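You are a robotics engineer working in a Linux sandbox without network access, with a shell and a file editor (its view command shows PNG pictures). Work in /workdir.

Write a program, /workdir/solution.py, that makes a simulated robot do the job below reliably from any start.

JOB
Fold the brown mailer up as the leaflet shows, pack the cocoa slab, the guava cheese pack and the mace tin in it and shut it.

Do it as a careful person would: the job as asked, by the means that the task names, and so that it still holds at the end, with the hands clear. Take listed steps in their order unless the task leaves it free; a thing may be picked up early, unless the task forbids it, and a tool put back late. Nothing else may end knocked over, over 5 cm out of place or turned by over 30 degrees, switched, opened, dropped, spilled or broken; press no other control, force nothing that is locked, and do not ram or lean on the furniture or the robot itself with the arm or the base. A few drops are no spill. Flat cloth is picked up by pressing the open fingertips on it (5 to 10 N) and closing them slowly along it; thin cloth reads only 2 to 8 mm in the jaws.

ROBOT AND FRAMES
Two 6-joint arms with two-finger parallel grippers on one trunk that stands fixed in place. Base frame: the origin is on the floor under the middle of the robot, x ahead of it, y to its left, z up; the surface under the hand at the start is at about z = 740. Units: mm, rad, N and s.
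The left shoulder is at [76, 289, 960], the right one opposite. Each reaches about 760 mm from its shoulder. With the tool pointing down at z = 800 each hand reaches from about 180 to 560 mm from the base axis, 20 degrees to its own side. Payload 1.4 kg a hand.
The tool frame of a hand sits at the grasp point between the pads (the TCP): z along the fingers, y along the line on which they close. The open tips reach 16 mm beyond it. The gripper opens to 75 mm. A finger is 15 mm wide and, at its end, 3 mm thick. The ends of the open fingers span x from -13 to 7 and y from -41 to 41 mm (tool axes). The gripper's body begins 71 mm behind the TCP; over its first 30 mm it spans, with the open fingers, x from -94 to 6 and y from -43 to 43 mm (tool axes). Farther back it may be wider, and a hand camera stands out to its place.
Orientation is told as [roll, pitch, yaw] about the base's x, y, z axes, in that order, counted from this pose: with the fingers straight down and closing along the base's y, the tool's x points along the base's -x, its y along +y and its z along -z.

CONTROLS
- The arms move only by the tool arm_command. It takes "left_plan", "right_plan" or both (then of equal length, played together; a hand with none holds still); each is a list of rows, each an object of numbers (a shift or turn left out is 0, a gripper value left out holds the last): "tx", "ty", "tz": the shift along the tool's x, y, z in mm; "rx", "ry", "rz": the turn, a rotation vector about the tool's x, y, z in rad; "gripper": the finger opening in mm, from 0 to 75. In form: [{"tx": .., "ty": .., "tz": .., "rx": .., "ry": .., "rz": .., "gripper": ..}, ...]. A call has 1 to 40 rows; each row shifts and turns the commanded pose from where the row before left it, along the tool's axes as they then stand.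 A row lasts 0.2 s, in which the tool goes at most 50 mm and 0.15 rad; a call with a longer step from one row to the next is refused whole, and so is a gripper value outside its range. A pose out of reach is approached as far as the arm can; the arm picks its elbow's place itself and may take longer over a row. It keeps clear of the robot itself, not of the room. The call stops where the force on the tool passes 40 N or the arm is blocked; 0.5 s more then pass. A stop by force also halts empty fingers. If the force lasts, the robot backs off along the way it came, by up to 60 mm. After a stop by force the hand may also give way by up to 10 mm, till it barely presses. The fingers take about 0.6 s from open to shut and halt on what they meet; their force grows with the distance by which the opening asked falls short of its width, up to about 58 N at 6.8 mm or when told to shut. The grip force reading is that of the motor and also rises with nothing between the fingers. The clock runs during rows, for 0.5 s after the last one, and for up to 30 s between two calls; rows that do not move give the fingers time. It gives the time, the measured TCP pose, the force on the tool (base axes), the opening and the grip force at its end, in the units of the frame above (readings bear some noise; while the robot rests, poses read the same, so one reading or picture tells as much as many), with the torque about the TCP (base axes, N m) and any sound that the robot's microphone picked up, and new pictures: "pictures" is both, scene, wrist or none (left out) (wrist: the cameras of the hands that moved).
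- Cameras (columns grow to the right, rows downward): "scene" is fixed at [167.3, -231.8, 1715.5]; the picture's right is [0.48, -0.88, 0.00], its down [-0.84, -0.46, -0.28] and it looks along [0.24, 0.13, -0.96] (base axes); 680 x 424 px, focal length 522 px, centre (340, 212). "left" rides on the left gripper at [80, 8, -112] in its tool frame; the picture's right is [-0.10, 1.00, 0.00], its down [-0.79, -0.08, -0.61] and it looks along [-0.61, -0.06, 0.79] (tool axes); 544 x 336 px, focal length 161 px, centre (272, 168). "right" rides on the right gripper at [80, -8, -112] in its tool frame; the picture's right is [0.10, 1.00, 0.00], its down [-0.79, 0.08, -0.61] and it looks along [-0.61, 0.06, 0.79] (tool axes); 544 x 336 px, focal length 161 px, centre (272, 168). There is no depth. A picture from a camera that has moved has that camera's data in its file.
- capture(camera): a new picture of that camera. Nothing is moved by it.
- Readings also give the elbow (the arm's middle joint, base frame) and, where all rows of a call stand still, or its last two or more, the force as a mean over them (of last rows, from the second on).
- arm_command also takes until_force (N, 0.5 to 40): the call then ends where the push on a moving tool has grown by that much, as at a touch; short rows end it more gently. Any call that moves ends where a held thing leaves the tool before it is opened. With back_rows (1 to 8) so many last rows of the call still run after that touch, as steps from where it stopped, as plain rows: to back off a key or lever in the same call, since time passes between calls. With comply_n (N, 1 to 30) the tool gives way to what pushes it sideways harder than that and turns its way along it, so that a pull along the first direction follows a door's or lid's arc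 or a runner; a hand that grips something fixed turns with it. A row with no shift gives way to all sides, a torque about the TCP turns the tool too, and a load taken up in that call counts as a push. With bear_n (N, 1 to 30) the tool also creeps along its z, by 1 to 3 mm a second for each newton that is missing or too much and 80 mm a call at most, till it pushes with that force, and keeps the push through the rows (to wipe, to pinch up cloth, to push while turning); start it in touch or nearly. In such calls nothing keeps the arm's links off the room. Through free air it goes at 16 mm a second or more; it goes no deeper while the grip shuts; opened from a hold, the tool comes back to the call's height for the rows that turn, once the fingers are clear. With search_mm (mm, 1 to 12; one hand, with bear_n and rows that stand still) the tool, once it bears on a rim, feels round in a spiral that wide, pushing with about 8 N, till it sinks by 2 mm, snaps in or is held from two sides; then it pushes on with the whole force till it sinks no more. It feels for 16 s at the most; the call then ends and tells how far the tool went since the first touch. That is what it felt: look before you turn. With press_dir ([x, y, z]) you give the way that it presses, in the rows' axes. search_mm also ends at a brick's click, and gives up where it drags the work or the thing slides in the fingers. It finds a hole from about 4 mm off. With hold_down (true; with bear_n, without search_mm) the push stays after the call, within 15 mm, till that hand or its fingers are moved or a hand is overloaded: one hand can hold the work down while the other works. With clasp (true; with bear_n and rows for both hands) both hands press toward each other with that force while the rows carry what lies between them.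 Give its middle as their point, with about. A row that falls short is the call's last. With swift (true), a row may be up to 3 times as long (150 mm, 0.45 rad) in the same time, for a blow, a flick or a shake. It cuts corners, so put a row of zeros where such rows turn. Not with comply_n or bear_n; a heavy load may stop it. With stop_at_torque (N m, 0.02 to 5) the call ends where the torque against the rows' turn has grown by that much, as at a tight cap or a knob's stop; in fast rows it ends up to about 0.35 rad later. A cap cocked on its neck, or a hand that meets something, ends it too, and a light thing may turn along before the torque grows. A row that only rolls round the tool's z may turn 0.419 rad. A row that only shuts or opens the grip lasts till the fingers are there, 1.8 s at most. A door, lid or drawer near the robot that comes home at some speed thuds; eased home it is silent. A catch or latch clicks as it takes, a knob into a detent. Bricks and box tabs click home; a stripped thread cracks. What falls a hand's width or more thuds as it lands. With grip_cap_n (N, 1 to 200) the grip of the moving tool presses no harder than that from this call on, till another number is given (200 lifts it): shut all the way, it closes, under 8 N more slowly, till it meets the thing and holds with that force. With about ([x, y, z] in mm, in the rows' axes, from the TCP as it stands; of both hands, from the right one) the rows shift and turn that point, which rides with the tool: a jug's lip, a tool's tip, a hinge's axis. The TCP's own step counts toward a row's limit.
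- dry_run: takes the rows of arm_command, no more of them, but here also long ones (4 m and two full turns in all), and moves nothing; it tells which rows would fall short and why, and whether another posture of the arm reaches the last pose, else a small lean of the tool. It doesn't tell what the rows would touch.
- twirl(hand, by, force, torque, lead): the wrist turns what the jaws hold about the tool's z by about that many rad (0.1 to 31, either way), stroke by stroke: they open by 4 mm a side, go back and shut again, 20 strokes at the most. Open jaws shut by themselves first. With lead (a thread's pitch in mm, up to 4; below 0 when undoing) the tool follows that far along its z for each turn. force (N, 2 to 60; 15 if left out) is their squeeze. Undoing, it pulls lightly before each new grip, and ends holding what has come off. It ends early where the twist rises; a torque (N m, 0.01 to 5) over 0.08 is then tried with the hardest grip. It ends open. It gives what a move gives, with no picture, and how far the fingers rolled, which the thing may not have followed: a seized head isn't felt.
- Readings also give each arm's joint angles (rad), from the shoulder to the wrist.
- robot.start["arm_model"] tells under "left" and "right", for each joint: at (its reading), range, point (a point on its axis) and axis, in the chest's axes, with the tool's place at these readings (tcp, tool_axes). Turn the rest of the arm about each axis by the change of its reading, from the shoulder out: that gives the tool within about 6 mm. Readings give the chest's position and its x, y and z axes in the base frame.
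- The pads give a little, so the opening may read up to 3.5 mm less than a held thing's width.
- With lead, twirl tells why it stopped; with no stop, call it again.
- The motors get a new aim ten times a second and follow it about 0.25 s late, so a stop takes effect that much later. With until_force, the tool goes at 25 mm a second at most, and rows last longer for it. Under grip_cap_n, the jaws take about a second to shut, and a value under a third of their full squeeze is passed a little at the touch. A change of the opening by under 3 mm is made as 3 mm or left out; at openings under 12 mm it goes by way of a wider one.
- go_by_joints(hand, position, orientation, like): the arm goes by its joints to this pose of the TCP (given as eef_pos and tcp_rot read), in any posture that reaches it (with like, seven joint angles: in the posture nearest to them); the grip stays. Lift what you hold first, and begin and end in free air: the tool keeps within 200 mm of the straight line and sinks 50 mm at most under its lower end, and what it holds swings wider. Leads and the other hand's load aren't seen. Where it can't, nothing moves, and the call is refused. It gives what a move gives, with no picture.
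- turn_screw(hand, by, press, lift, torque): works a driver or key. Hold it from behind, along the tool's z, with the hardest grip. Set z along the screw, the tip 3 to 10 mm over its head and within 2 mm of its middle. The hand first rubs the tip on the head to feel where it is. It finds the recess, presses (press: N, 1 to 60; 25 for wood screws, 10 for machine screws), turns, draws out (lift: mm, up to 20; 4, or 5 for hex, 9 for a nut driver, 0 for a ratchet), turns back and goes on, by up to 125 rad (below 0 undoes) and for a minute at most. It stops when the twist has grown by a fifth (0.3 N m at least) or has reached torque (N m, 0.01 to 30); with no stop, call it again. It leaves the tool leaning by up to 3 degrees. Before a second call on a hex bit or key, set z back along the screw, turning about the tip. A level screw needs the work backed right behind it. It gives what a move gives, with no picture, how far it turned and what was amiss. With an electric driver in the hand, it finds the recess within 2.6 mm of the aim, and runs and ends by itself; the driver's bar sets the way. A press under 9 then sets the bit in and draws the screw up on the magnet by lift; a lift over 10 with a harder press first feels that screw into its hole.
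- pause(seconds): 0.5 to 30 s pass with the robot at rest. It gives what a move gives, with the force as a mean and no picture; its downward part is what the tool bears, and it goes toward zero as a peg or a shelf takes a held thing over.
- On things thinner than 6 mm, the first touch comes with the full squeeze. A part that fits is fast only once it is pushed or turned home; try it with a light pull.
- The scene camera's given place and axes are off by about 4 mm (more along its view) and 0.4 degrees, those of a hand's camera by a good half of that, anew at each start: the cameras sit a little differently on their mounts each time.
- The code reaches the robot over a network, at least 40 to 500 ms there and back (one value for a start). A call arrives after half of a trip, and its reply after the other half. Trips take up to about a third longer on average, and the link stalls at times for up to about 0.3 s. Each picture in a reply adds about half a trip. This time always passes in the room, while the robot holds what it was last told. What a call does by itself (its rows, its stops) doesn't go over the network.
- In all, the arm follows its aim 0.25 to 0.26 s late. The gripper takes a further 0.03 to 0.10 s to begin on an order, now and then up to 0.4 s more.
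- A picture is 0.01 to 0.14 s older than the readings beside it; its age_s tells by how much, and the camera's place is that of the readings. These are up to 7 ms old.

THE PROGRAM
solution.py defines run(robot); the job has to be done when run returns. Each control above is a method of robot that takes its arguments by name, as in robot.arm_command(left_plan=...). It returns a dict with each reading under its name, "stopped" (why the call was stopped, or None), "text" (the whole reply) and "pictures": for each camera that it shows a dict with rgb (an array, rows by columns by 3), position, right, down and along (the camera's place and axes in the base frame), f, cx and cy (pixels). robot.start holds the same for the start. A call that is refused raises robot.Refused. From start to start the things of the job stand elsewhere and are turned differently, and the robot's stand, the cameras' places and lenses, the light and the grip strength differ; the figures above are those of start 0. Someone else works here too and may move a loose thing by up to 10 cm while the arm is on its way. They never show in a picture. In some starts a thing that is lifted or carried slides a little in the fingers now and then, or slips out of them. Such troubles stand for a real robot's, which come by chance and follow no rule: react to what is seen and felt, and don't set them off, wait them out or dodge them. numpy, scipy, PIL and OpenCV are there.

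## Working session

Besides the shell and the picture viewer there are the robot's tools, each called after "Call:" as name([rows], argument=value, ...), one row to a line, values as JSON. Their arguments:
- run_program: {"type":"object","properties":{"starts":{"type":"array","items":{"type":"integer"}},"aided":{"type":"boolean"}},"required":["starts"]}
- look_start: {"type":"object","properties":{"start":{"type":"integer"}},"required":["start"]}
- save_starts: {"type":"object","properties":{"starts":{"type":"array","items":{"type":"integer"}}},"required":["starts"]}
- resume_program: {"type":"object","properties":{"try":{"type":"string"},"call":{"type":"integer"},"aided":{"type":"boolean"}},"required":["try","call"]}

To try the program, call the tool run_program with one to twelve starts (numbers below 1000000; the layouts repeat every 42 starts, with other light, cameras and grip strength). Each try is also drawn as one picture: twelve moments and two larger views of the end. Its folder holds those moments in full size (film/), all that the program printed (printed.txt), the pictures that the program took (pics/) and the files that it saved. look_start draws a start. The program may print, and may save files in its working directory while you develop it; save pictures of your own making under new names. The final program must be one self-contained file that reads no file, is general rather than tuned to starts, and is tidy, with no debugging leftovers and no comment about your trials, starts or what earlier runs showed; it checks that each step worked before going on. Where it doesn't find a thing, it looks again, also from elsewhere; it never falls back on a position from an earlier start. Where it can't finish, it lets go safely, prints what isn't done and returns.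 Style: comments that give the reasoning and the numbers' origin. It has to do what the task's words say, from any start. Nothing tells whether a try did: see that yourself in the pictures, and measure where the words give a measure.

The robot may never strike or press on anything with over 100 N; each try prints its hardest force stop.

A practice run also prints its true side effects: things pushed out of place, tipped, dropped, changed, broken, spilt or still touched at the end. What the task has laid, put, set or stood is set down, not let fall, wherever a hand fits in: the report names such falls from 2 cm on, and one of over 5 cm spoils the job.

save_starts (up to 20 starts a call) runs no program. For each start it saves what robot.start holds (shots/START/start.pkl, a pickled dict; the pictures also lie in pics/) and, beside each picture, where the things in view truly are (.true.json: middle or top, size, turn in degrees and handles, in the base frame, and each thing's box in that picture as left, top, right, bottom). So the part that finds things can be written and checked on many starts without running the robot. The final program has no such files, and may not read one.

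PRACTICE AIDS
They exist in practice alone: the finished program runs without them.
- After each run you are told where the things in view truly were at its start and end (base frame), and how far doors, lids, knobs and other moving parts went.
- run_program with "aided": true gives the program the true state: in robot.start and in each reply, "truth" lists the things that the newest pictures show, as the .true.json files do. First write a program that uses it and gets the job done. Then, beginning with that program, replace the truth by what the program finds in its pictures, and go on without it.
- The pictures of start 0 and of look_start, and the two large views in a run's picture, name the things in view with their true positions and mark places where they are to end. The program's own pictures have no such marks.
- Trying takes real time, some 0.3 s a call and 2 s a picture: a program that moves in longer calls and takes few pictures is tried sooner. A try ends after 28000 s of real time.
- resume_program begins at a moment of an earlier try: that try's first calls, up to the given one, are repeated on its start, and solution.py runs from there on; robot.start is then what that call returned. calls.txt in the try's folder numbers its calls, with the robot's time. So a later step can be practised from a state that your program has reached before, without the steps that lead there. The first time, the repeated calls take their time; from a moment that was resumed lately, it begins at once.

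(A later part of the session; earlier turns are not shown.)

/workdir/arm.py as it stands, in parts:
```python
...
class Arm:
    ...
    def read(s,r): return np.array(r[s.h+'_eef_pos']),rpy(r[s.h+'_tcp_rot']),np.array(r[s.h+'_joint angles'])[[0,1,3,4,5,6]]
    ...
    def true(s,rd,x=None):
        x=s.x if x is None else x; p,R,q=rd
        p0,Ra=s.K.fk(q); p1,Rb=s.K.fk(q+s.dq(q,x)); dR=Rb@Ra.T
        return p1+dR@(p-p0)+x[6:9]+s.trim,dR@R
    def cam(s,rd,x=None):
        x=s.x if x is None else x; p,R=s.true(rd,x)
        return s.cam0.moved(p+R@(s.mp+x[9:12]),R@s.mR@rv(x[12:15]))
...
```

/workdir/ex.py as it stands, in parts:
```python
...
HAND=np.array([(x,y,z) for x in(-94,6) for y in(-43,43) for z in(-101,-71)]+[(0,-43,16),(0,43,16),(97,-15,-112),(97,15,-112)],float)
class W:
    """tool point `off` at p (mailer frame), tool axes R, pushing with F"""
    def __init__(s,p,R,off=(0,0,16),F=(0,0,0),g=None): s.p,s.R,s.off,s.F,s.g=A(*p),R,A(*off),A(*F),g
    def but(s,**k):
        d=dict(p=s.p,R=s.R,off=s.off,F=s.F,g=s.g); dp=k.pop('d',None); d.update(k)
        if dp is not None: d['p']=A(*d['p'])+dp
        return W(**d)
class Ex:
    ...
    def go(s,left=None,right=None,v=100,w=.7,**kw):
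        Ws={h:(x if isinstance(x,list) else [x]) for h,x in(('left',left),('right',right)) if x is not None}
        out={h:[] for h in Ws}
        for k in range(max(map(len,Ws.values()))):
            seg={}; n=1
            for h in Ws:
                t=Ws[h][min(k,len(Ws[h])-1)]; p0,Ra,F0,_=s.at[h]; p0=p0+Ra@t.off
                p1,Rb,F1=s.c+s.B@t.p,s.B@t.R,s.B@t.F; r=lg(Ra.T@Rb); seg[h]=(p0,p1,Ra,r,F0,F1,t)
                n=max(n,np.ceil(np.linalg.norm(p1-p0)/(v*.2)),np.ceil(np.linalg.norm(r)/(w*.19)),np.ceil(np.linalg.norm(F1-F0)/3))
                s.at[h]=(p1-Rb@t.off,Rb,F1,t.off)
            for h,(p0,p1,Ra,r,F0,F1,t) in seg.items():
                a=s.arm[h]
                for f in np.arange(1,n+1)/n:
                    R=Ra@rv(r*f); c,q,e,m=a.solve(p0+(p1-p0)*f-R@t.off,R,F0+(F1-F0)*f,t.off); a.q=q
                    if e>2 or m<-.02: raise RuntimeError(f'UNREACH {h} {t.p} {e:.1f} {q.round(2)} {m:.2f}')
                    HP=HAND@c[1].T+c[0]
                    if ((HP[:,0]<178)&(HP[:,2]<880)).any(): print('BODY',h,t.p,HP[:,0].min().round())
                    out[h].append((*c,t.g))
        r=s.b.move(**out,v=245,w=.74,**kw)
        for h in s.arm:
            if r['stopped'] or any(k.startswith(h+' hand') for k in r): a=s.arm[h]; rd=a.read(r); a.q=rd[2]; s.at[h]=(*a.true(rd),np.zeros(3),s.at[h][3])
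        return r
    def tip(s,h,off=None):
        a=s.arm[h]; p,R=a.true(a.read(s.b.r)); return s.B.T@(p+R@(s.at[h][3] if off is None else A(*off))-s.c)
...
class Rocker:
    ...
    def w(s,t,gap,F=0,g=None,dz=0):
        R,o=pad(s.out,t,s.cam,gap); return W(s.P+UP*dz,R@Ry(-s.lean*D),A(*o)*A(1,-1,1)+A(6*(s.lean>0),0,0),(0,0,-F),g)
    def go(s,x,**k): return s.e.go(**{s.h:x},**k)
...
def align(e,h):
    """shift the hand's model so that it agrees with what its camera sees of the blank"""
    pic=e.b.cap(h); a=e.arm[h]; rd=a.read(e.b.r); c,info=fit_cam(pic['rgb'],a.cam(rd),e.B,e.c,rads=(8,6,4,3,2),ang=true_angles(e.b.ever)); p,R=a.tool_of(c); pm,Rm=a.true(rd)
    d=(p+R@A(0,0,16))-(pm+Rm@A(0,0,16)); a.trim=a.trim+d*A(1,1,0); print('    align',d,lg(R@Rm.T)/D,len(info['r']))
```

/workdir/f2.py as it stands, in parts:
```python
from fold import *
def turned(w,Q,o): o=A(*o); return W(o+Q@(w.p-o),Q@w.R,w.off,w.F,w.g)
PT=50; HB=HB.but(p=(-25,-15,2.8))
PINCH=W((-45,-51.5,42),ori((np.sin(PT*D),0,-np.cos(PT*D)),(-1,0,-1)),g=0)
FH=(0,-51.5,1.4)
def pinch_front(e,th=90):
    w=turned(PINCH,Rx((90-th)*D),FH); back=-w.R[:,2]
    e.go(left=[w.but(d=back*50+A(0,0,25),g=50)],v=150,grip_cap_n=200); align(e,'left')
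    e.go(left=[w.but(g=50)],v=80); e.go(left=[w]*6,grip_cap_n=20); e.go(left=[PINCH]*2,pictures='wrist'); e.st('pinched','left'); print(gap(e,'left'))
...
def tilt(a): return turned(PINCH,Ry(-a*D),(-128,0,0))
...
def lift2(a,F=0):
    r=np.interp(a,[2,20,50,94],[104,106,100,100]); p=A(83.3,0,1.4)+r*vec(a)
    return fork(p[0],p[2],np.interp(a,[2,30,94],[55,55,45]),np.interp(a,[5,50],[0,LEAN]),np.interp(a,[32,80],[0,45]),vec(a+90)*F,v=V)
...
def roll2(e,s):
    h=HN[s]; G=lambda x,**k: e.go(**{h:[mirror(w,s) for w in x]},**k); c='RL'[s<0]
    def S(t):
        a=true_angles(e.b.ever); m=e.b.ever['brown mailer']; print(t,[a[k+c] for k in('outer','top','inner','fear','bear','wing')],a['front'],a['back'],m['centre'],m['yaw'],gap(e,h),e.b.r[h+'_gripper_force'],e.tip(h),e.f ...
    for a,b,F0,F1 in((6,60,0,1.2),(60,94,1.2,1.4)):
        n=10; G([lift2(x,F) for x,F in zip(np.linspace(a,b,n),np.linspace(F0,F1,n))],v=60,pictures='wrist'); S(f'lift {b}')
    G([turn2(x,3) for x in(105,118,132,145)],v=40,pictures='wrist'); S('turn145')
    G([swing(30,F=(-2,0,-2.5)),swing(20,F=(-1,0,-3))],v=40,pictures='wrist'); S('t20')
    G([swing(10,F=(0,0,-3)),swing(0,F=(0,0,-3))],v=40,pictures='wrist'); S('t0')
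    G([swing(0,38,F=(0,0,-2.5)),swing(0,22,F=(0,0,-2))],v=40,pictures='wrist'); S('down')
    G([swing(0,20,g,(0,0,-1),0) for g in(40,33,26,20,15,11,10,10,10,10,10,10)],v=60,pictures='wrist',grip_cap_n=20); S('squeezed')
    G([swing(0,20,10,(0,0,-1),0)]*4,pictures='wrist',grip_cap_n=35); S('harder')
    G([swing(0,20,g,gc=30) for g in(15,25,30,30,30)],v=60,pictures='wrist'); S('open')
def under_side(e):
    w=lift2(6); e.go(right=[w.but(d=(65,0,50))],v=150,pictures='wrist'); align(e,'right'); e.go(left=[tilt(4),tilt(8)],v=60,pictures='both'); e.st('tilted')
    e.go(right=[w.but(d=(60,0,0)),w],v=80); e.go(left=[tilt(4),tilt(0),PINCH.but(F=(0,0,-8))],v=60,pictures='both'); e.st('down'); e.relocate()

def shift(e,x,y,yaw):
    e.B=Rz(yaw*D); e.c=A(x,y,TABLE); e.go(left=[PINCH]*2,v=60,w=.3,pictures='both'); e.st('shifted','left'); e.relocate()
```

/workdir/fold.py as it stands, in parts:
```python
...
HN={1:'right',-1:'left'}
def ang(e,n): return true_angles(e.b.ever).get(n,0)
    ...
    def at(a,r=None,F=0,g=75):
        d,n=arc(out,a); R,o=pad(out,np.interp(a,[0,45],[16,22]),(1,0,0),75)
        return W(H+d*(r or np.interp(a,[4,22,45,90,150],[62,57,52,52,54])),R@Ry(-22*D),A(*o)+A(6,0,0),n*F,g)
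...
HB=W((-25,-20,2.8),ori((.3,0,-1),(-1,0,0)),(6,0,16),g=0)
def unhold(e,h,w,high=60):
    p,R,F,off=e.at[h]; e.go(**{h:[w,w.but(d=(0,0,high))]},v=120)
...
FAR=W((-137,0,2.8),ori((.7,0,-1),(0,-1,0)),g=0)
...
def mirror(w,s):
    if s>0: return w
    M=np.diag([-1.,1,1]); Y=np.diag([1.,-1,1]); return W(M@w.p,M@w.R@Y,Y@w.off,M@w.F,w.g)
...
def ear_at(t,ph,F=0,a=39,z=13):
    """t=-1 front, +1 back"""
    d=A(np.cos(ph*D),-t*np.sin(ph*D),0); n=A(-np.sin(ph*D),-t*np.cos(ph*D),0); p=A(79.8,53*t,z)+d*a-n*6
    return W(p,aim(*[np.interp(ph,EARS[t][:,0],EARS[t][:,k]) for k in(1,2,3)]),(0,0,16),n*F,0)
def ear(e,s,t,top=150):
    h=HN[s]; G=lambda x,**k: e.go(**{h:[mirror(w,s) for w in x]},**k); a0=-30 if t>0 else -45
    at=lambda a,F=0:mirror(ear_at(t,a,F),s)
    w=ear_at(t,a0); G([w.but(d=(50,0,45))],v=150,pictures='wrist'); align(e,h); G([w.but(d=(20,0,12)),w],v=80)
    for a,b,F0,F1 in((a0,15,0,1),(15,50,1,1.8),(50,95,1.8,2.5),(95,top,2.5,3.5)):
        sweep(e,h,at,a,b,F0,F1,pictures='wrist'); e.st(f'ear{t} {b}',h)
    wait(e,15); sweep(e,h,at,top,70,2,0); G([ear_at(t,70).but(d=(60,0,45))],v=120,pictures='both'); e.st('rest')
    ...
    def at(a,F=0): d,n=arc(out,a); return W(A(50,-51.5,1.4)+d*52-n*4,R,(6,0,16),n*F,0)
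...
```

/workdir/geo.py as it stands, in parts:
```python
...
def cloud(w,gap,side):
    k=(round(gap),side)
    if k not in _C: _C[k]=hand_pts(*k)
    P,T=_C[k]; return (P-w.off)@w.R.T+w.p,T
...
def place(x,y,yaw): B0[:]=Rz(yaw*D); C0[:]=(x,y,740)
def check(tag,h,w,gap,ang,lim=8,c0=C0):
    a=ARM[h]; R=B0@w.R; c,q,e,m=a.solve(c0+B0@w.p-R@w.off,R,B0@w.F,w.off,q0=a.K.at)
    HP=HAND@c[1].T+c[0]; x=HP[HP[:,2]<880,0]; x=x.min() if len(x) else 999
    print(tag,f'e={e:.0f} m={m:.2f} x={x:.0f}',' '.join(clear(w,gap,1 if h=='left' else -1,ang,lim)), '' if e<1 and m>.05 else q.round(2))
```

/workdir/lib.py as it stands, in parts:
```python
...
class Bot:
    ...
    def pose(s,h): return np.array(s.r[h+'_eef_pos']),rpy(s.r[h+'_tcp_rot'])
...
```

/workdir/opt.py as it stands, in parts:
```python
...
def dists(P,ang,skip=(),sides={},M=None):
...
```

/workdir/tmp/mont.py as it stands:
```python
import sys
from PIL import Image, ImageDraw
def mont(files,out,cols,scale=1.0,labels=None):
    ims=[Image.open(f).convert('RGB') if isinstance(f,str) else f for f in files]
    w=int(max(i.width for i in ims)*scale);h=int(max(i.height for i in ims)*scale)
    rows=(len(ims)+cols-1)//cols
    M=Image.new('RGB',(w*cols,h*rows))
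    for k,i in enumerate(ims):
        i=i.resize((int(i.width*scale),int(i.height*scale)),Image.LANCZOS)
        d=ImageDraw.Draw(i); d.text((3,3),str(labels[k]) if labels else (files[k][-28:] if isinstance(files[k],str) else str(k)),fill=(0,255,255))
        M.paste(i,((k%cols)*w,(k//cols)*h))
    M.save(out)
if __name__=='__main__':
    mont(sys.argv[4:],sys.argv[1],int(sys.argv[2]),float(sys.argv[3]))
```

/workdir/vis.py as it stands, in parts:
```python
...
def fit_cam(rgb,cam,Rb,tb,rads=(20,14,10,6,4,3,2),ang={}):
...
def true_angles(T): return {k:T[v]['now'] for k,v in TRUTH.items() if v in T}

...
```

```bash
cd /workdir
tail -3 runs/057_start34/calls.txt
python3 - <<'E'
s=open('f2.py').read()
s=s.replace("e.go(left=[PINCH]*2,v=60,w=.3,pictures='both')","e.go(left=[PINCH]*2,v=60,w=.3,pictures='both')")
open('f2.py','w').write(s)
E
cat > solution.py <<'E'
import sys; sys.path.insert(0,'/workdir')
from f2 import *
def run(robot):
    e=Ex(robot,34); e.at['left']=(*e.at['left'][:2],e.B@A(0,0,-26),e.at['left'][3]); unhold(e,'left',FAR,70); pinch_front(e); shift(e,385,0,-90)
    e.go(left=[PINCH.but(F=(0,0,-8))]); ear(e,1,1); ear(e,1,-1); e.go(left=[PINCH]); under_side(e); roll2(e,1)
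E
```

```text
67 179.2 s pause
68 180.0 s arm_command
69 182.8 s arm_command
```

Call:
resume_program(try="057_start34", call=69, aided=true)

```text
start 34: the program ran to its end; ended at 291 s after 43 calls; force stops 1, the hardest at 40 N; side effects: spice mailer front is still touched; spice mailer right front ear is still touched; picture: runs/058_start34/film.png
truly, at the start (base frame, mm): brown mailer middle [341.0, 49.0, 741.0], turned -81.0 degrees; cocoa slab middle [543.0, 255.0, 748.0], turned -61.0 degrees; brown mailer inside top [345.0, 50.0, 743.0], turned -81.0 degrees; guava cheese pack middle [552.0, 411.0, 748.0], turned -31.0 degrees; mace tin middle [595.0, -233.0, 748.0], turned -163.0 degrees; brown mailer right wall top middle [365.0, -101.0, 741.0], turned to -0.0 degrees (shut 90.0, open 0.0); brown mailer right outer wall middle [359.0, -65.0, 741.0], turned to -0.0 degrees (shut 90.0, open 0.0); brown mailer right front ear middle [276.0, -65.0, 741.0], turned to -0.0 degrees (shut 90.0, open 0.0); brown mailer right inner wall middle [370.0, -135.0, 741.0], turned to -0.0 degrees (shut 90.0, open 0.0); brown mailer right back ear middle [439.0, -39.0, 741.0], turned to 0.0 degrees (shut 90.0, open 0.0); brown mailer front wall middle [259.0, 36.0, 741.0], turned to 0.0 degrees (shut 90.0, open 0.0); brown mailer left inner wall middle [313.0, 234.0, 741.0], turned to -0.0 degrees (shut 90.0, open 0.0); brown mailer left wall top middle [318.0, 199.0, 741.0], turned to -0.0 degrees (shut 90.0, open 0.0); brown mailer left outer wall middle [324.0, 164.0, 741.0], turned to -0.0 degrees (shut 90.0, open 0.0); brown mailer back wall middle [425.0, 62.0, 741.0], turned to -0.0 degrees (shut 90.0, open 0.0); brown mailer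 left front ear middle [244.0, 138.0, 741.0], turned to -0.0 degrees (shut 90.0, open 0.0)
truly, at the end (base frame, mm): brown mailer middle [382.0, 2.0, 742.0], turned -90.0 degrees; cocoa slab middle [543.0, 255.0, 748.0], turned -61.0 degrees; brown mailer inside top [386.0, 2.0, 743.0], turned -90.0 degrees; guava cheese pack middle [552.0, 411.0, 748.0], turned -31.0 degrees; mace tin middle [595.0, -233.0, 748.0], turned -163.0 degrees; brown mailer right front ear middle [353.0, -80.0, 773.0], turned to 84.0 degrees (shut 90.0, open 0.0); brown mailer left front ear middle [319.0, 102.0, 773.0], turned to -29.2 degrees (shut 90.0, open 0.0); brown mailer right outer wall middle [382.0, -114.0, 742.0], turned to 0.8 degrees (shut 90.0, open 0.0); brown mailer front wall middle [331.0, 2.0, 774.0], turned to 89.8 degrees (shut 90.0, open 0.0); brown mailer right back ear middle [440.0, -101.0, 772.0], turned to 0.0 degrees (shut 90.0, open 0.0); brown mailer right wall top middle [382.0, -148.0, 745.0], turned to 52.7 degrees (shut 90.0, open 0.0); brown mailer back wall middle [440.0, 2.0, 774.0], turned to 79.3 degrees (shut 90.0, open 0.0); brown mailer left outer wall middle [382.0, 118.0, 742.0], turned to 0.6 degrees (shut 90.0, open 0.0); brown mailer right inner wall middle [382.0, -169.0, 773.0], turned to 0.0 degrees (shut 90.0, open 0.0); brown mailer right lid wing middle [455.0, -94.0, 854.0], turned to 0.2 degrees (shut 90.0, open 0.0); brown mailer left back ear middle [440.0, 105.0, 772.0], turned to -0.8 degrees (shut 90.0, open 0.0)
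truly, parts that move: brown mailer right wall top turns from 90 (shut) to 0 (open) degrees: -0 at the start, -0 to 77.7 on the way, 52.7 at the end; brown mailer right outer wall turns from 90 (shut) to 0 (open) degrees: -0 at the start, -1.6 to 2.7 on the way, 0.8 at the end; brown mailer right front ear turns from 90 (shut) to 0 (open) degrees: -0 at the start, -29.3 to 139.7 on the way, 84 at the end; brown mailer right inner wall turns from 90 (shut) to 0 (open) degrees: -0 at the start, -0 to 12.1 on the way, 0 at the end; brown mailer right back ear turns from 90 (shut) to 0 (open) degrees: 0 at the start, -12.7 to 0.2 on the way, 0 at the end; brown mailer front wall turns from 90 (shut) to 0 (open) degrees: 0 at the start, 0 to 97.6 on the way, 89.8 at the end; brown mailer left inner wall turns from 90 (shut) to 0 (open) degrees: -0 at the start, -0 to 2.8 on the way, 1.1 at the end; brown mailer left wall top turns from 90 (shut) to 0 (open) degrees: -0 at the start, -0 to 3.2 on the way, 1.1 at the end
29.8  44.8   5.1]F[0. 0. 0.]
ear1 150 front=90 back=81 lid=1 fearR=-29 outerR=-2 topR=1 fearL=-29 bearL=-1 outerL=0 | [384, 2, 743] -90 1 r[47.3 39.9 26.2]F[-1.6  1.8 -0.6]
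rest front=90 back=81 fearR=-29 outerR=-2 topR=1 fearL=-29 bearL=-1 outerL=0 | [384, 2, 743] -90 1
    align [-3.9 -2.1  3.6] [ 0.5  0.4 -0.4] 127
BODY right [123.1 -84.8  25. ] 173.0
BODY right [103.1 -84.8  13. ] 173.0
BODY right [103.1 -84.8  13. ] 173.0
BODY right [103.1 -84.8  13. ] 173.0
BODY right [107.6 -81.   13. ] 178.0
ear-1 15 front=90 back=81 fearR=9 outerR=-1 topR=1 fearL=-29 bearL=-1 outerL=0 wingL=1 | [385, 2, 742] -89 1 r[120.6 -52.3  12.8]F[-3.2  3.4 -2.7]
ear-1 50 front=90 back=81 fearR=41 topR=1 fearL=-29 bearL=-1 outerL=0 | [387, 4, 742] -89  r[108.4 -28.9  15. ]F[-2.7  2.9 -1.3]
ear-1 95 front=90 back=81 fearR=99 topR=1 fearL=-29 bearL=-1 outerL=0 | [387, 4, 742] -89  r[ 79.  -18.1  15.2]F[-3.3  2.1 -1.3]
ear-1 150 front=90 back=81 fearR=140 topR=1 fearL=-29 bearL=-1 outerL=0 | [385, 5, 742] -89  r[ 53.5 -28.8  11.4]F[-4.7 -2.3 -2.4]
rest front=90 back=81 fearR=83 topR=1 fearL=-29 bearL=-1 outerL=0 | [385, 5, 742] -89 
    align [0.3 2.9 1.5] [ 0.7 -0.2 -0.1] 154
tilted front=90 back=80 lid=1 fearR=83 topR=1 fearL=-29 bearL=-1 outerL=3 innerL=1 wingL=1 | [382, 2, 754] -90 6
down front=90 back=80 fearR=83 outerR=3 topR=13 innerR=12 fearL=-29 bearL=-1 outerL=1 wingL=1 | [382, 2, 742] -90 
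lift 60 [2.7, 77.7, 9.8, 83.3, -0.0, 0.2] 89.9 79.3 [382.0, 2.0, 742.0] -90.0 26.7 0.4 [134.    4.5  86.6] [-1.5  0.8  1.5] [] 
lift 94 [0.8, 70.8, 0.0, 83.3, 0.0, 0.2] 89.9 79.3 [382.0, 2.0, 742.0] -90.0 44.2 0.0 [75.6  1.3 99.2] [-2.1  1.4 -0.1] [] 
turn145 [0.8, 52.8, 0.0, 83.3, 0.0, 0.2] 89.9 79.3 [382.0, 2.0, 741.0] -90.0 44.2 0.3 [56.  -9.1 73.8] [-2.4  2.2 -1.3] [] 
t20 [0.8, 52.8, 0.0, 83.3, 0.0, 0.2] 89.9 79.3 [382.0, 2.0, 742.0] -90.0 44.2 0.0 [88.6 -9.9 43.7] [-0.6  2.1 -1.8] [] 
t0 [0.8, 52.8, 0.0, 83.3, 0.0, 0.2] 89.9 79.3 [382.0, 2.0, 741.0] -90.0 44.2 0.0 [92.5 -8.6 44.3] [-0.1  1.9 -0.7] [] 
down [0.8, 52.8, 0.0, 83.3, 0.0, 0.2] 89.9 79.3 [382.0, 2.0, 742.0] -90.0 44.2 0.1 [89.6 -4.4 16.1] [-0.2  2.2 -1.3] [] 
squeezed [0.8, 52.8, 0.0, 89.3, 0.0, 0.2] 89.8 79.3 [382.0, 2.0, 742.0] -90.0 2.1 31.3 [87.3 -3.3 13.9] [0.2 1.6 0.1] [] 
harder [0.8, 52.7, 0.0, 90.0, 0.0, 0.2] 89.8 79.3 [382.0, 2.0, 742.0] -90.0 1.9 31.9 [86.9 -3.3 13.8] [0.4 1.3 0.6] [] 
open [0.8, 52.7, 0.0, 84.0, 0.0, 0.2] 89.8 79.3 [382.0, 2.0, 742.0] -90.0 30.1 0.0 [86.9  0.9 19.7] [-0.2  2.1 -1.3] []
```

```bash
cd /workdir && head -14 runs/058_start34/printed.txt | cut -c1-230; sed -n 1,22p runs/058_start34/log.txt | cut -c1-200; python3 tmp/mont.py tmp/m.png 4 0.85 $(ls runs/058_start34/pics/*.png | head -12)
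```

```text
    align [2.3 2.3 3.3] [ 0.   0.1 -0.2] 138
pinched front=90 back=83 fearL=-29 bearL=-1 topL=1 wingL=1 | [328, -3, 742] -111  l[-45.3 -51.   41.7]F[ 0.1 -0.  -0. ]
2.9
shifted front=90 back=81 fearR=-29 fearL=-29 bearL=-1 topL=1 wingL=1 | [384, -1, 742] -90  l[-44.1 -51.2  42.3]F[ 0.2  0.2 -0.8]
    align [ 3.1 -0.8  2.8] [ 0.3 -0.4  0.1] 147
ear1 15 front=90 back=81 fearL=-29 bearL=-1 topL=1 | [384, 0, 741] -90  r[145.   49.3   1.2]F[-9.6  0.2 -1.4]
ear1 50 front=90 fearR=-29 fearL=-29 bearL=-1 topL=1 | [384, 1, 741] -90  r[143.4  47.2   1.6]F[-13.2  -2.   -1.3]
RESYNC  right stopped in row 6 (right hand): the force on the tool passed its limit at 40 N (the readings are from after the stop); the commanded pose is now the measured one []
ear1 95 front=90 back=81 fearR=-29 outerR=-2 topR=1 fearL=-29 bearL=-1 outerL=0 | [384, 2, 743] -90 1 r[129.8  44.8   5.1]F[0. 0. 0.]
ear1 150 front=90 back=81 lid=1 fearR=-29 outerR=-2 topR=1 fearL=-29 bearL=-1 outerL=0 | [384, 2, 743] -90 1 r[47.3 39.9 26.2]F[-1.6  1.8 -0.6]
rest front=90 back=81 fearR=-29 outerR=-2 topR=1 fearL=-29 bearL=-1 outerL=0 | [384, 2, 743] -90 1
    align [-3.9 -2.1  3.6] [ 0.5  0.4 -0.4] 127
BODY right [123.1 -84.8  25. ] 173.0
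BODY right [103.1 -84.8  13. ] 173.0
#1 t=186.0  l: p=[376.6, 128.2, 825.4] e=[0.9, 1.9, 1.8] F=[-0.1, 0.4, -2.3] g=0.0  
#2 t=189.1  l: p=[310.6, 102.2, 851.0] e=[-0.5, -0.3, 1.8] F=[-1.5, -0.4, -1.4] g=49.6  
#4 t=190.9  l: p=[296.6, 61.4, 798.5] e=[-3.0, 0.9, -1.6] F=[0.0, 0.4, 1.8] g=49.6  
#5 t=195.6  l: p=[294.2, 62.4, 796.6] e=[-0.6, -0.1, 0.3] F=[0.8, -0.6, 0.2] g=2.9  
#6 t=196.6  l: p=[294.2, 62.4, 796.6] e=[-0.6, -0.1, 0.3] F=[-0.2, 0.0, 0.0] g=2.9  
#7 t=198.8  l: p=[328.0, 49.1, 800.5] e=[-0.5, 0.8, -0.2] F=[0.7, 0.3, 0.3] g=2.9  
#8 t=200.3  l: p=[326.7, 49.9, 798.3] e=[-18.7, 21.0, -25.5] F=[1.6, 1.2, 5.1] g=2.9  
#9 t=202.2  r: p=[434.3, -185.0, 782.8] e=[26.6, 11.9, 29.1] F=[-4.8, 0.6, 0.7] g=0.0  
#11 t=204.0  r: p=[433.2, -154.0, 754.2] e=[24.8, 33.0, 13.9] F=[0.6, -11.2, 11.5] g=0.0  
#12 t=205.9  r: p=[428.8, -153.5, 758.0] e=[-7.3, 26.8, 10.5] F=[5.4, -7.7, 8.5] g=0.0  
#13 t=207.8  r: p=[424.0, -150.4, 760.7] e=[-28.2, 37.6, 10.8] F=[5.6, -11.0, 11.0] g=0.0  
#14 t=209.5  r: p=[418.1, -136.4, 765.2] e=[-33.9, 53.1, 12.4] F=[-0.6, -0.6, -0.1] g=0.0 stopped in row 6 (right hand): the force on the tool passed its limit at 40 N (the readings are from after the
#15 t=212.4  r: p=[403.5, -49.9, 786.9] e=[3.4, 1.5, 2.4] F=[0.0, -1.1, 3.2] g=0.0  
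#17 t=230.6  r: p=[387.5, -107.2, 767.1] e=[5.8, 0.5, 4.5] F=[-1.5, 0.3, -0.9] g=0.0  
#18 t=232.0  r: p=[388.8, -169.5, 810.7] e=[4.8, 0.5, 4.9] F=[0.0, 1.3, -1.5] g=0.0  
#19 t=233.9  r: p=[287.9, -158.4, 819.5] e=[0.9, 1.5, 0.2] F=[2.9, 0.1, -3.3] g=0.0  
#21 t=235.8  r: p=[286.5, -102.5, 776.8] e=[5.3, 1.0, -1.7] F=[0.1, -1.9, 1.6] g=0.0  
#22 t=238.0  r: p=[324.1, -119.0, 775.0] e=[9.8, 2.2, 3.8] F=[-1.1, -0.4, -0.8] g=0.0  
#23 t=239.7  r: p=[345.7, -107.7, 776.8] e=[8.9, 3.1, 5.1] F=[0.2, -1.8, 0.8] g=0.0  
#24 t=241.7  r: p=[354.0, -76.4, 776.9] e=[2.2, 6.7, 3.9] F=[-1.3, -0.1, 3.4] g=0.0  
#25 t=244.3  r: p=[351.1, -52.8, 772.8] e=[-20.7, 9.5, -2.6] F=[1.5, -4.8, 2.0] g=0.0  
#27 t=263.3  r: p=[350.6, -96.2, 773.2] e=[3.5, -0.2, 1.7] F=[-1.1, -0.9, 0.9] g=0.0  
```

View /workdir/tmp/m.png

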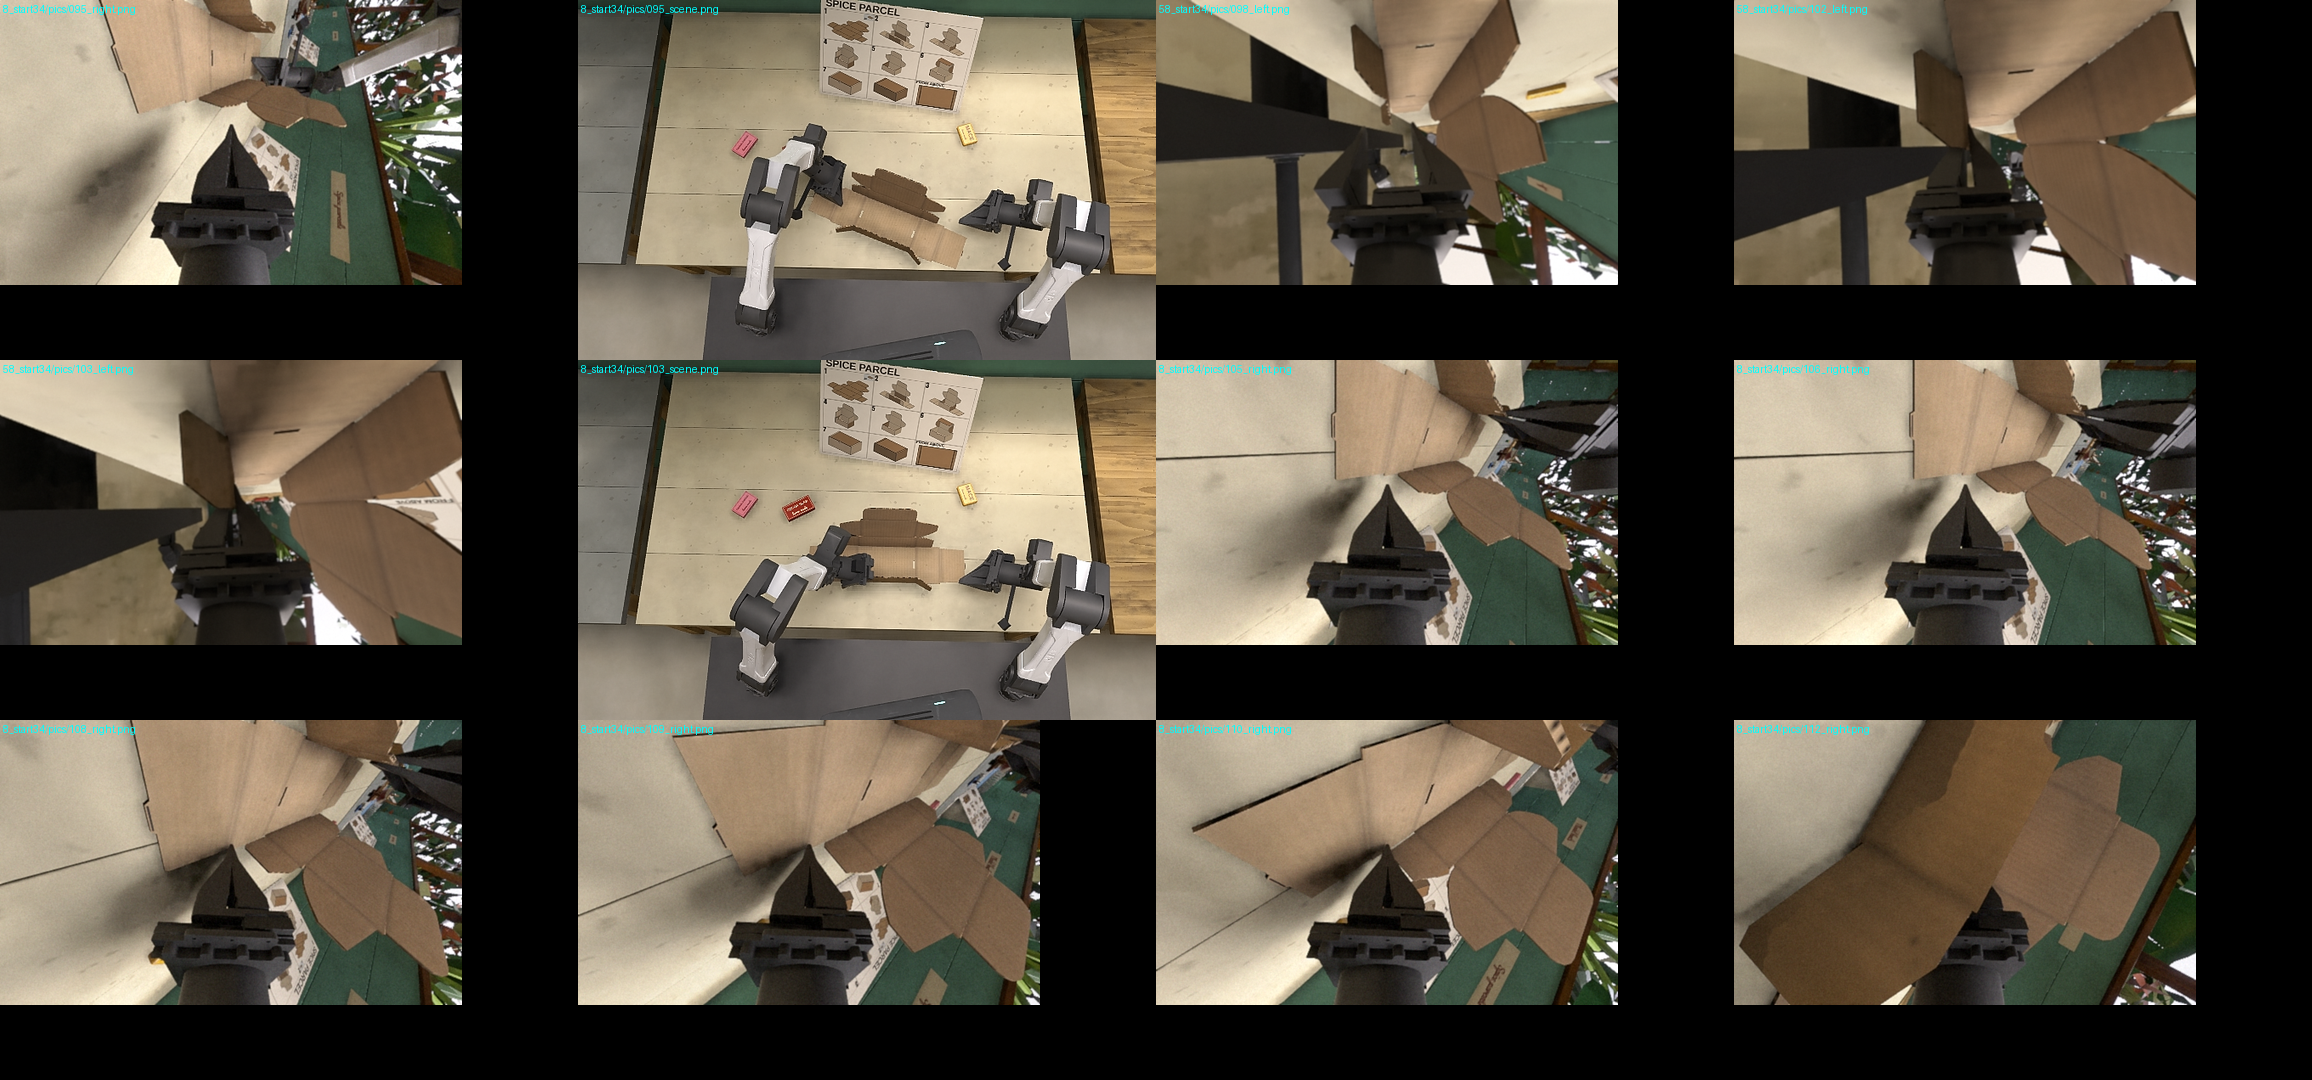

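```bash
cd /workdir && python3 - <<'E'
s=open('ex.py').read()
s=s.replace("                    HP=HAND@c[1].T+c[0]\n","""                    HP=HAND@c[1].T+c[0]
                    if CHECK[0] and (f==1 or int(f*n+.5)%2==0):
                        hit=CHECK[0](W(s.B.T@(p0+(p1-p0)*f-s.c),s.B.T@R,t.off),s.b.r[h+'_finger_gap'] if t.g is None else t.g,a.s,true_angles(s.b.ever))
                        if hit and hit not in seen: seen.add(hit); print('HIT',h,hit,t.p)
""")
s=s.replace("        out={h:[] for h in Ws}\n","        out={h:[] for h in Ws}; seen=set()\n").replace("class W:","CHECK=[None]\nclass W:")
open('ex.py','w').write(s)
s=open('f2.py').read()
s=s.replace("from fold import *\n","""from fold import *
import opt
def _hit(w,g,side,an):
    P,T=opt.cloud(w,g,side); k=(T=='body')|(T=='wrist')|(T=='cam'); d,who=opt.dists(P[k][::2],an)
    return (NAMES+['table'])[who[d.argmin()]]+'/'+T[k][::2][d.argmin()] if d.min()<1.5 else None
CHECK[0]=_hit
""")
s+='''
def clear_of(e,s,w):
    """swing round the outside of the lid wing to pose w"""
    h=HN[s]; p=e.tip(h)*A(s,1,1); R=mirror(W(p,e.B.T@e.at[h][1]),s).R
    e.go(**{h:[mirror(x,s) for x in(W((max(p[0],200),p[1],max(p[2],60)),R),w.but(p=(200,w.p[1],max(w.p[2],50))))]},v=200)
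'''
open('f2.py','w').write(s)
E
grep -n "" runs/058_start34/calls.txt | sed -n 74,80p
cat > solution.py <<'E'
import sys; sys.path.insert(0,'/workdir')
from f2 import *
def run(robot):
    e=Ex(robot,34); e.go(left=[PINCH.but(F=(0,0,-8))]); clear_of(e,1,ear_at(1,-30)); ear(e,1,1); assert ang(e,'bearR')>75; ear(e,1,-1); e.go(left=[PINCH]); under_side(e); roll2(e,1)
E
python3 - <<'E'
s=open('/workdir/f2.py').read()
s=s.replace("w=lift2(6); e.go(right=[w.but(d=(65,0,50))]","w=lift2(2); e.go(right=[w.but(d=(65,0,50))]").replace("[tilt(4),tilt(8)]","[tilt(5),tilt(11)]").replace("e.go(right=[w.but(d=(60,0,0)),w],v=80); e.go(left=[tilt(4),tilt(0),PINCH.but(F=(0,0,-8))]","e.go(right=[w.but(d=(50,0,0)),w.but(d=(-8,0,0))],v=80); e.go(left=[tilt(5),tilt(0),PINCH.but(F=(0,0,-8))]").replace("((6,60,0,1.2)","((3,60,0,1.2)")
open('/workdir/f2.py','w').write(s)
E
```

```text
74:74 195.6 s arm_command
75:75 196.6 s arm_command
76:76 198.8 s arm_command
77:77 200.3 s arm_command
78:78 202.2 s arm_command
79:79 202.3 s capture
80:80 204.0 s arm_command
```

Call:
resume_program(try="058_start34", call=76, aided=true)

```text
start 34: the program crashed; ended at 232 s after 12 calls; force stops 0; side effects: spice mailer front is still touched; picture: runs/059_start34/film.png
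truly, at the start (base frame, mm): brown mailer middle [341.0, 49.0, 741.0], turned -81.0 degrees; cocoa slab middle [543.0, 255.0, 748.0], turned -61.0 degrees; brown mailer inside top [345.0, 50.0, 743.0], turned -81.0 degrees; guava cheese pack middle [552.0, 411.0, 748.0], turned -31.0 degrees; mace tin middle [595.0, -233.0, 748.0], turned -163.0 degrees; brown mailer right wall top middle [365.0, -101.0, 741.0], turned to -0.0 degrees (shut 90.0, open 0.0); brown mailer right outer wall middle [359.0, -65.0, 741.0], turned to -0.0 degrees (shut 90.0, open 0.0); brown mailer right front ear middle [276.0, -65.0, 741.0], turned to -0.0 degrees (shut 90.0, open 0.0); brown mailer right inner wall middle [370.0, -135.0, 741.0], turned to -0.0 degrees (shut 90.0, open 0.0); brown mailer right back ear middle [439.0, -39.0, 741.0], turned to 0.0 degrees (shut 90.0, open 0.0); brown mailer front wall middle [259.0, 36.0, 741.0], turned to 0.0 degrees (shut 90.0, open 0.0); brown mailer left inner wall middle [313.0, 234.0, 741.0], turned to -0.0 degrees (shut 90.0, open 0.0); brown mailer left wall top middle [318.0, 199.0, 741.0], turned to -0.0 degrees (shut 90.0, open 0.0); brown mailer left outer wall middle [324.0, 164.0, 741.0], turned to -0.0 degrees (shut 90.0, open 0.0); brown mailer back wall middle [425.0, 62.0, 741.0], turned to -0.0 degrees (shut 90.0, open 0.0); brown mailer left front ear middle [244.0, 138.0, 741.0], turned to -0.0 degrees (shut 90.0, open 0.0)
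truly, at the end (base frame, mm): brown mailer middle [387.0, 6.0, 742.0], turned -90.0 degrees; cocoa slab middle [543.0, 255.0, 748.0], turned -61.0 degrees; brown mailer inside top [391.0, 6.0, 743.0], turned -90.0 degrees; guava cheese pack middle [552.0, 411.0, 748.0], turned -31.0 degrees; mace tin middle [595.0, -233.0, 748.0], turned -163.0 degrees; brown mailer right inner wall middle [388.0, -181.0, 742.0], turned to 0.2 degrees (shut 90.0, open 0.0); brown mailer left front ear middle [324.0, 105.0, 773.0], turned to -29.2 degrees (shut 90.0, open 0.0); brown mailer right wall top middle [387.0, -146.0, 742.0], turned to 0.2 degrees (shut 90.0, open 0.0); brown mailer front wall middle [335.0, 5.0, 774.0], turned to 90.1 degrees (shut 90.0, open 0.0); brown mailer right outer wall middle [387.0, -110.0, 741.0], turned to -0.0 degrees (shut 90.0, open 0.0); brown mailer left outer wall middle [386.0, 122.0, 742.0], turned to 0.1 degrees (shut 90.0, open 0.0); brown mailer right front ear middle [325.0, -94.0, 773.0], turned to -29.2 degrees (shut 90.0, open 0.0); brown mailer right back ear middle [444.0, -97.0, 772.0], turned to 1.1 degrees (shut 90.0, open 0.0); brown mailer left back ear middle [443.0, 109.0, 772.0], turned to -0.9 degrees (shut 90.0, open 0.0); brown mailer back wall middle [444.0, 6.0, 774.0], turned to 79.8 degrees (shut 90.0, open 0.0); brown mailer left lid wing middle [457.0, 102.0, 854.0], turned to 1.2 degrees (shut 90.0, open 0.0)
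truly, parts that move: brown mailer right wall top turns from 90 (shut) to 0 (open) degrees: -0 at the start, -0 to 0.2 on the way, 0.2 at the end; brown mailer right outer wall turns from 90 (shut) to 0 (open) degrees: -0 at the start, -0 to -0 on the way, -0 at the end; brown mailer right front ear turns from 90 (shut) to 0 (open) degrees: -0 at the start, -29.2 to -0 on the way, -29.2 at the end; brown mailer right inner wall turns from 90 (shut) to 0 (open) degrees: -0 at the start, -0 to 0.2 on the way, 0.2 at the end; brown mailer right back ear turns from 90 (shut) to 0 (open) degrees: 0 at the start, -0.1 to 1.1 on the way, 1.1 at the end; brown mailer front wall turns from 90 (shut) to 0 (open) degrees: 0 at the start, 0 to 91.4 on the way, 90.1 at the end; brown mailer left inner wall turns from 90 (shut) to 0 (open) degrees: -0 at the start, -0 to 1.2 on the way, 1.2 at the end; brown mailer left wall top turns from 90 (shut) to 0 (open) degrees: -0 at the start, -0 to 1.1 on the way, 1.1 at the end
    align [ 1.4 -1.   2.3] [ 0.4 -0.2  0.3] 149
ear1 15 front=90 fearR=-29 bearR=1 fearL=-29 bearL=-1 topL=1 | [384, 1, 741] -90  r[127.2  23.4   0.8]F[-3.3  2.7  0.4]
ear1 50 front=90 back=81 fearR=-29 bearR=1 fearL=-29 bearL=-1 | [384, 1, 741] -90  r[122.   17.8   1.8]F[-6.6  0.7 -0.2]
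ear1 95 front=90 back=81 fearR=-29 bearR=1 fearL=-29 bearL=-1 | [383, 2, 741] -90  r[87.6 -7.2  2.2]F[-6.   3.7  0.6]
ear1 150 front=90 back=80 fearR=-29 bearR=1 fearL=-29 bearL=-1 | [390, 9, 741] -87  r[62.6 23.   4.1]F[-9.8  7.3 -4.9]
rest front=90 back=80 fearR=-29 bearR=1 fearL=-29 bearL=-1 wingL=1 | [387, 6, 742] -90 
Traceback (most recent call last):
  File "solution.py", line 4, in run
    e=Ex(robot,34); e.go(left=[PINCH.but(F=(0,0,-8))]); clear_of(e,1,ear_at(1,-30)); ear(e,1,1); assert ang(e,'bearR')>75; ear(e,1,-1); e.go(left=[PINCH]); under_side(e); roll2(e,1)
                                                                                                        ^^^^^^^^^^^^^^^^^
AssertionError
```

```bash
cd /workdir && cut -c1-200 runs/059_start34/log.txt; python3 tmp/mont.py tmp/m.png 4 0.6 $(ls runs/059_start34/pics/*.png | tail -8); python3 - <<'E'
import sys; sys.path.insert(0,'/workdir')
from opt import *
from f2 import *
place(384,0,-90)
b={'front':91,'fearL':-26,'fearR':-26,'back':81}
for ph in(-30,0,30): w=ear_at(1,ph); print(w.p); check(ph,'right',w,0,{**b,'bearR':max(ph,0)})
E
```

```text
#1 t=200.2  l: p=[328.4, 52.0, 798.0] e=[-18.0, 21.1, -25.2] F=[0.2, -1.1, 7.1] g=2.9  
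#2 t=202.3  r: p=[433.7, -227.0, 777.9] e=[27.1, 13.4, 24.8] F=[-2.7, -0.1, 1.7] g=0.0  
#3 t=203.3  r: p=[434.1, -187.3, 778.0] e=[26.8, 14.2, 33.9] F=[1.9, -0.2, -1.0] g=0.0  
#5 t=205.1  r: p=[435.8, -138.6, 755.4] e=[23.9, 17.9, 12.7] F=[-1.2, -1.6, 8.3] g=0.0  
#6 t=207.0  r: p=[405.7, -135.4, 756.4] e=[17.5, 8.9, 12.1] F=[2.5, 0.0, 3.5] g=0.0  
#7 t=208.7  r: p=[397.7, -129.1, 759.6] e=[-0.3, 16.6, 11.9] F=[3.5, -2.8, 5.4] g=0.0  
#8 t=210.5  r: p=[367.4, -93.8, 761.5] e=[18.5, 10.8, 16.1] F=[1.2, -0.9, 2.9] g=0.0  
#9 t=212.6  r: p=[389.1, -63.4, 765.2] e=[19.5, 15.2, 24.1] F=[0.5, -0.8, 2.4] g=0.0  
#11 t=230.9  r: p=[371.1, -110.3, 759.5] e=[23.8, 3.9, 12.2] F=[-0.8, 1.8, 4.2] g=0.0  
#12 t=232.3  r: p=[366.0, -179.0, 787.9] e=[29.3, 10.3, 27.7] F=[-0.4, 1.0, -2.8] g=0.0  
[110.6  77.7  13. ]
-30 e=0 m=0.67 x=364  
[118.8  59.   13. ]
0 e=0 m=0.71 x=340 bearR/tip:0 bearR/finger:0 outerR/tip:8 
[116.6  38.7  13. ]
30 e=0 m=0.77 x=312 bearR/tip:0 bearR/finger:1 outerR/tip:8 
```

View /workdir/tmp/m.png

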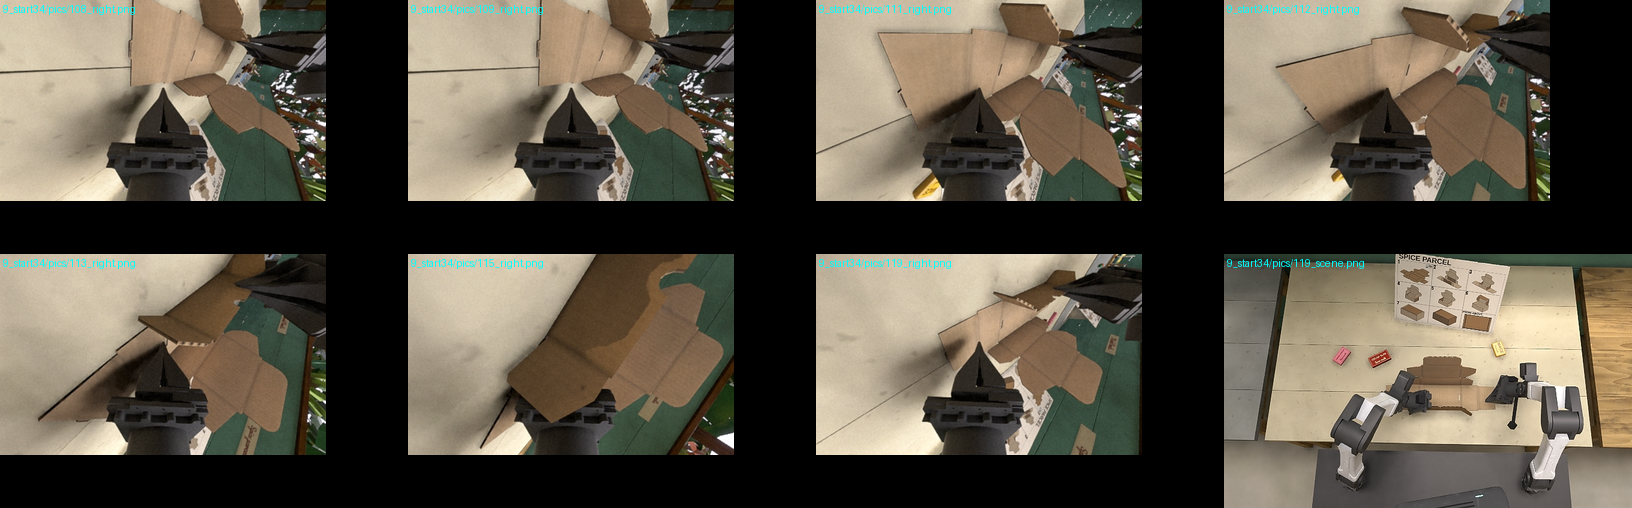

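```bash
cd /workdir
python3 - <<'E'
s=open('ex.py').read()
s+='''
def sync(e,h):
    p,R=e.b.pose(h)
    if np.linalg.norm(p-e.b.cmd[h][0])>7 or np.linalg.norm(lg(R.T@e.b.cmd[h][1]))>.04:
        print('SYNC',h,p-e.b.cmd[h][0]); e.b.cmd[h]=(p,R); a=e.arm[h]; rd=a.read(e.b.r); e.at[h]=(*a.true(rd),np.zeros(3),e.at[h][3])
'''
s=s.replace('''    pic=e.b.cap(h); a=e.arm[h]; rd=a.read(e.b.r); c,info=fit_cam(pic['rgb'],a.cam(rd)''','''    sync(e,h); pic=e.b.cap(h); a=e.arm[h]; rd=a.read(e.b.r); c,info=fit_cam(pic['rgb'],a.cam(rd)''')
open('ex.py','w').write(s)
E
sed -i "s/e=Ex(robot,34); /e=Ex(robot,34); sync(e,'right'); /" solution.py
```

```text
(no output)
```

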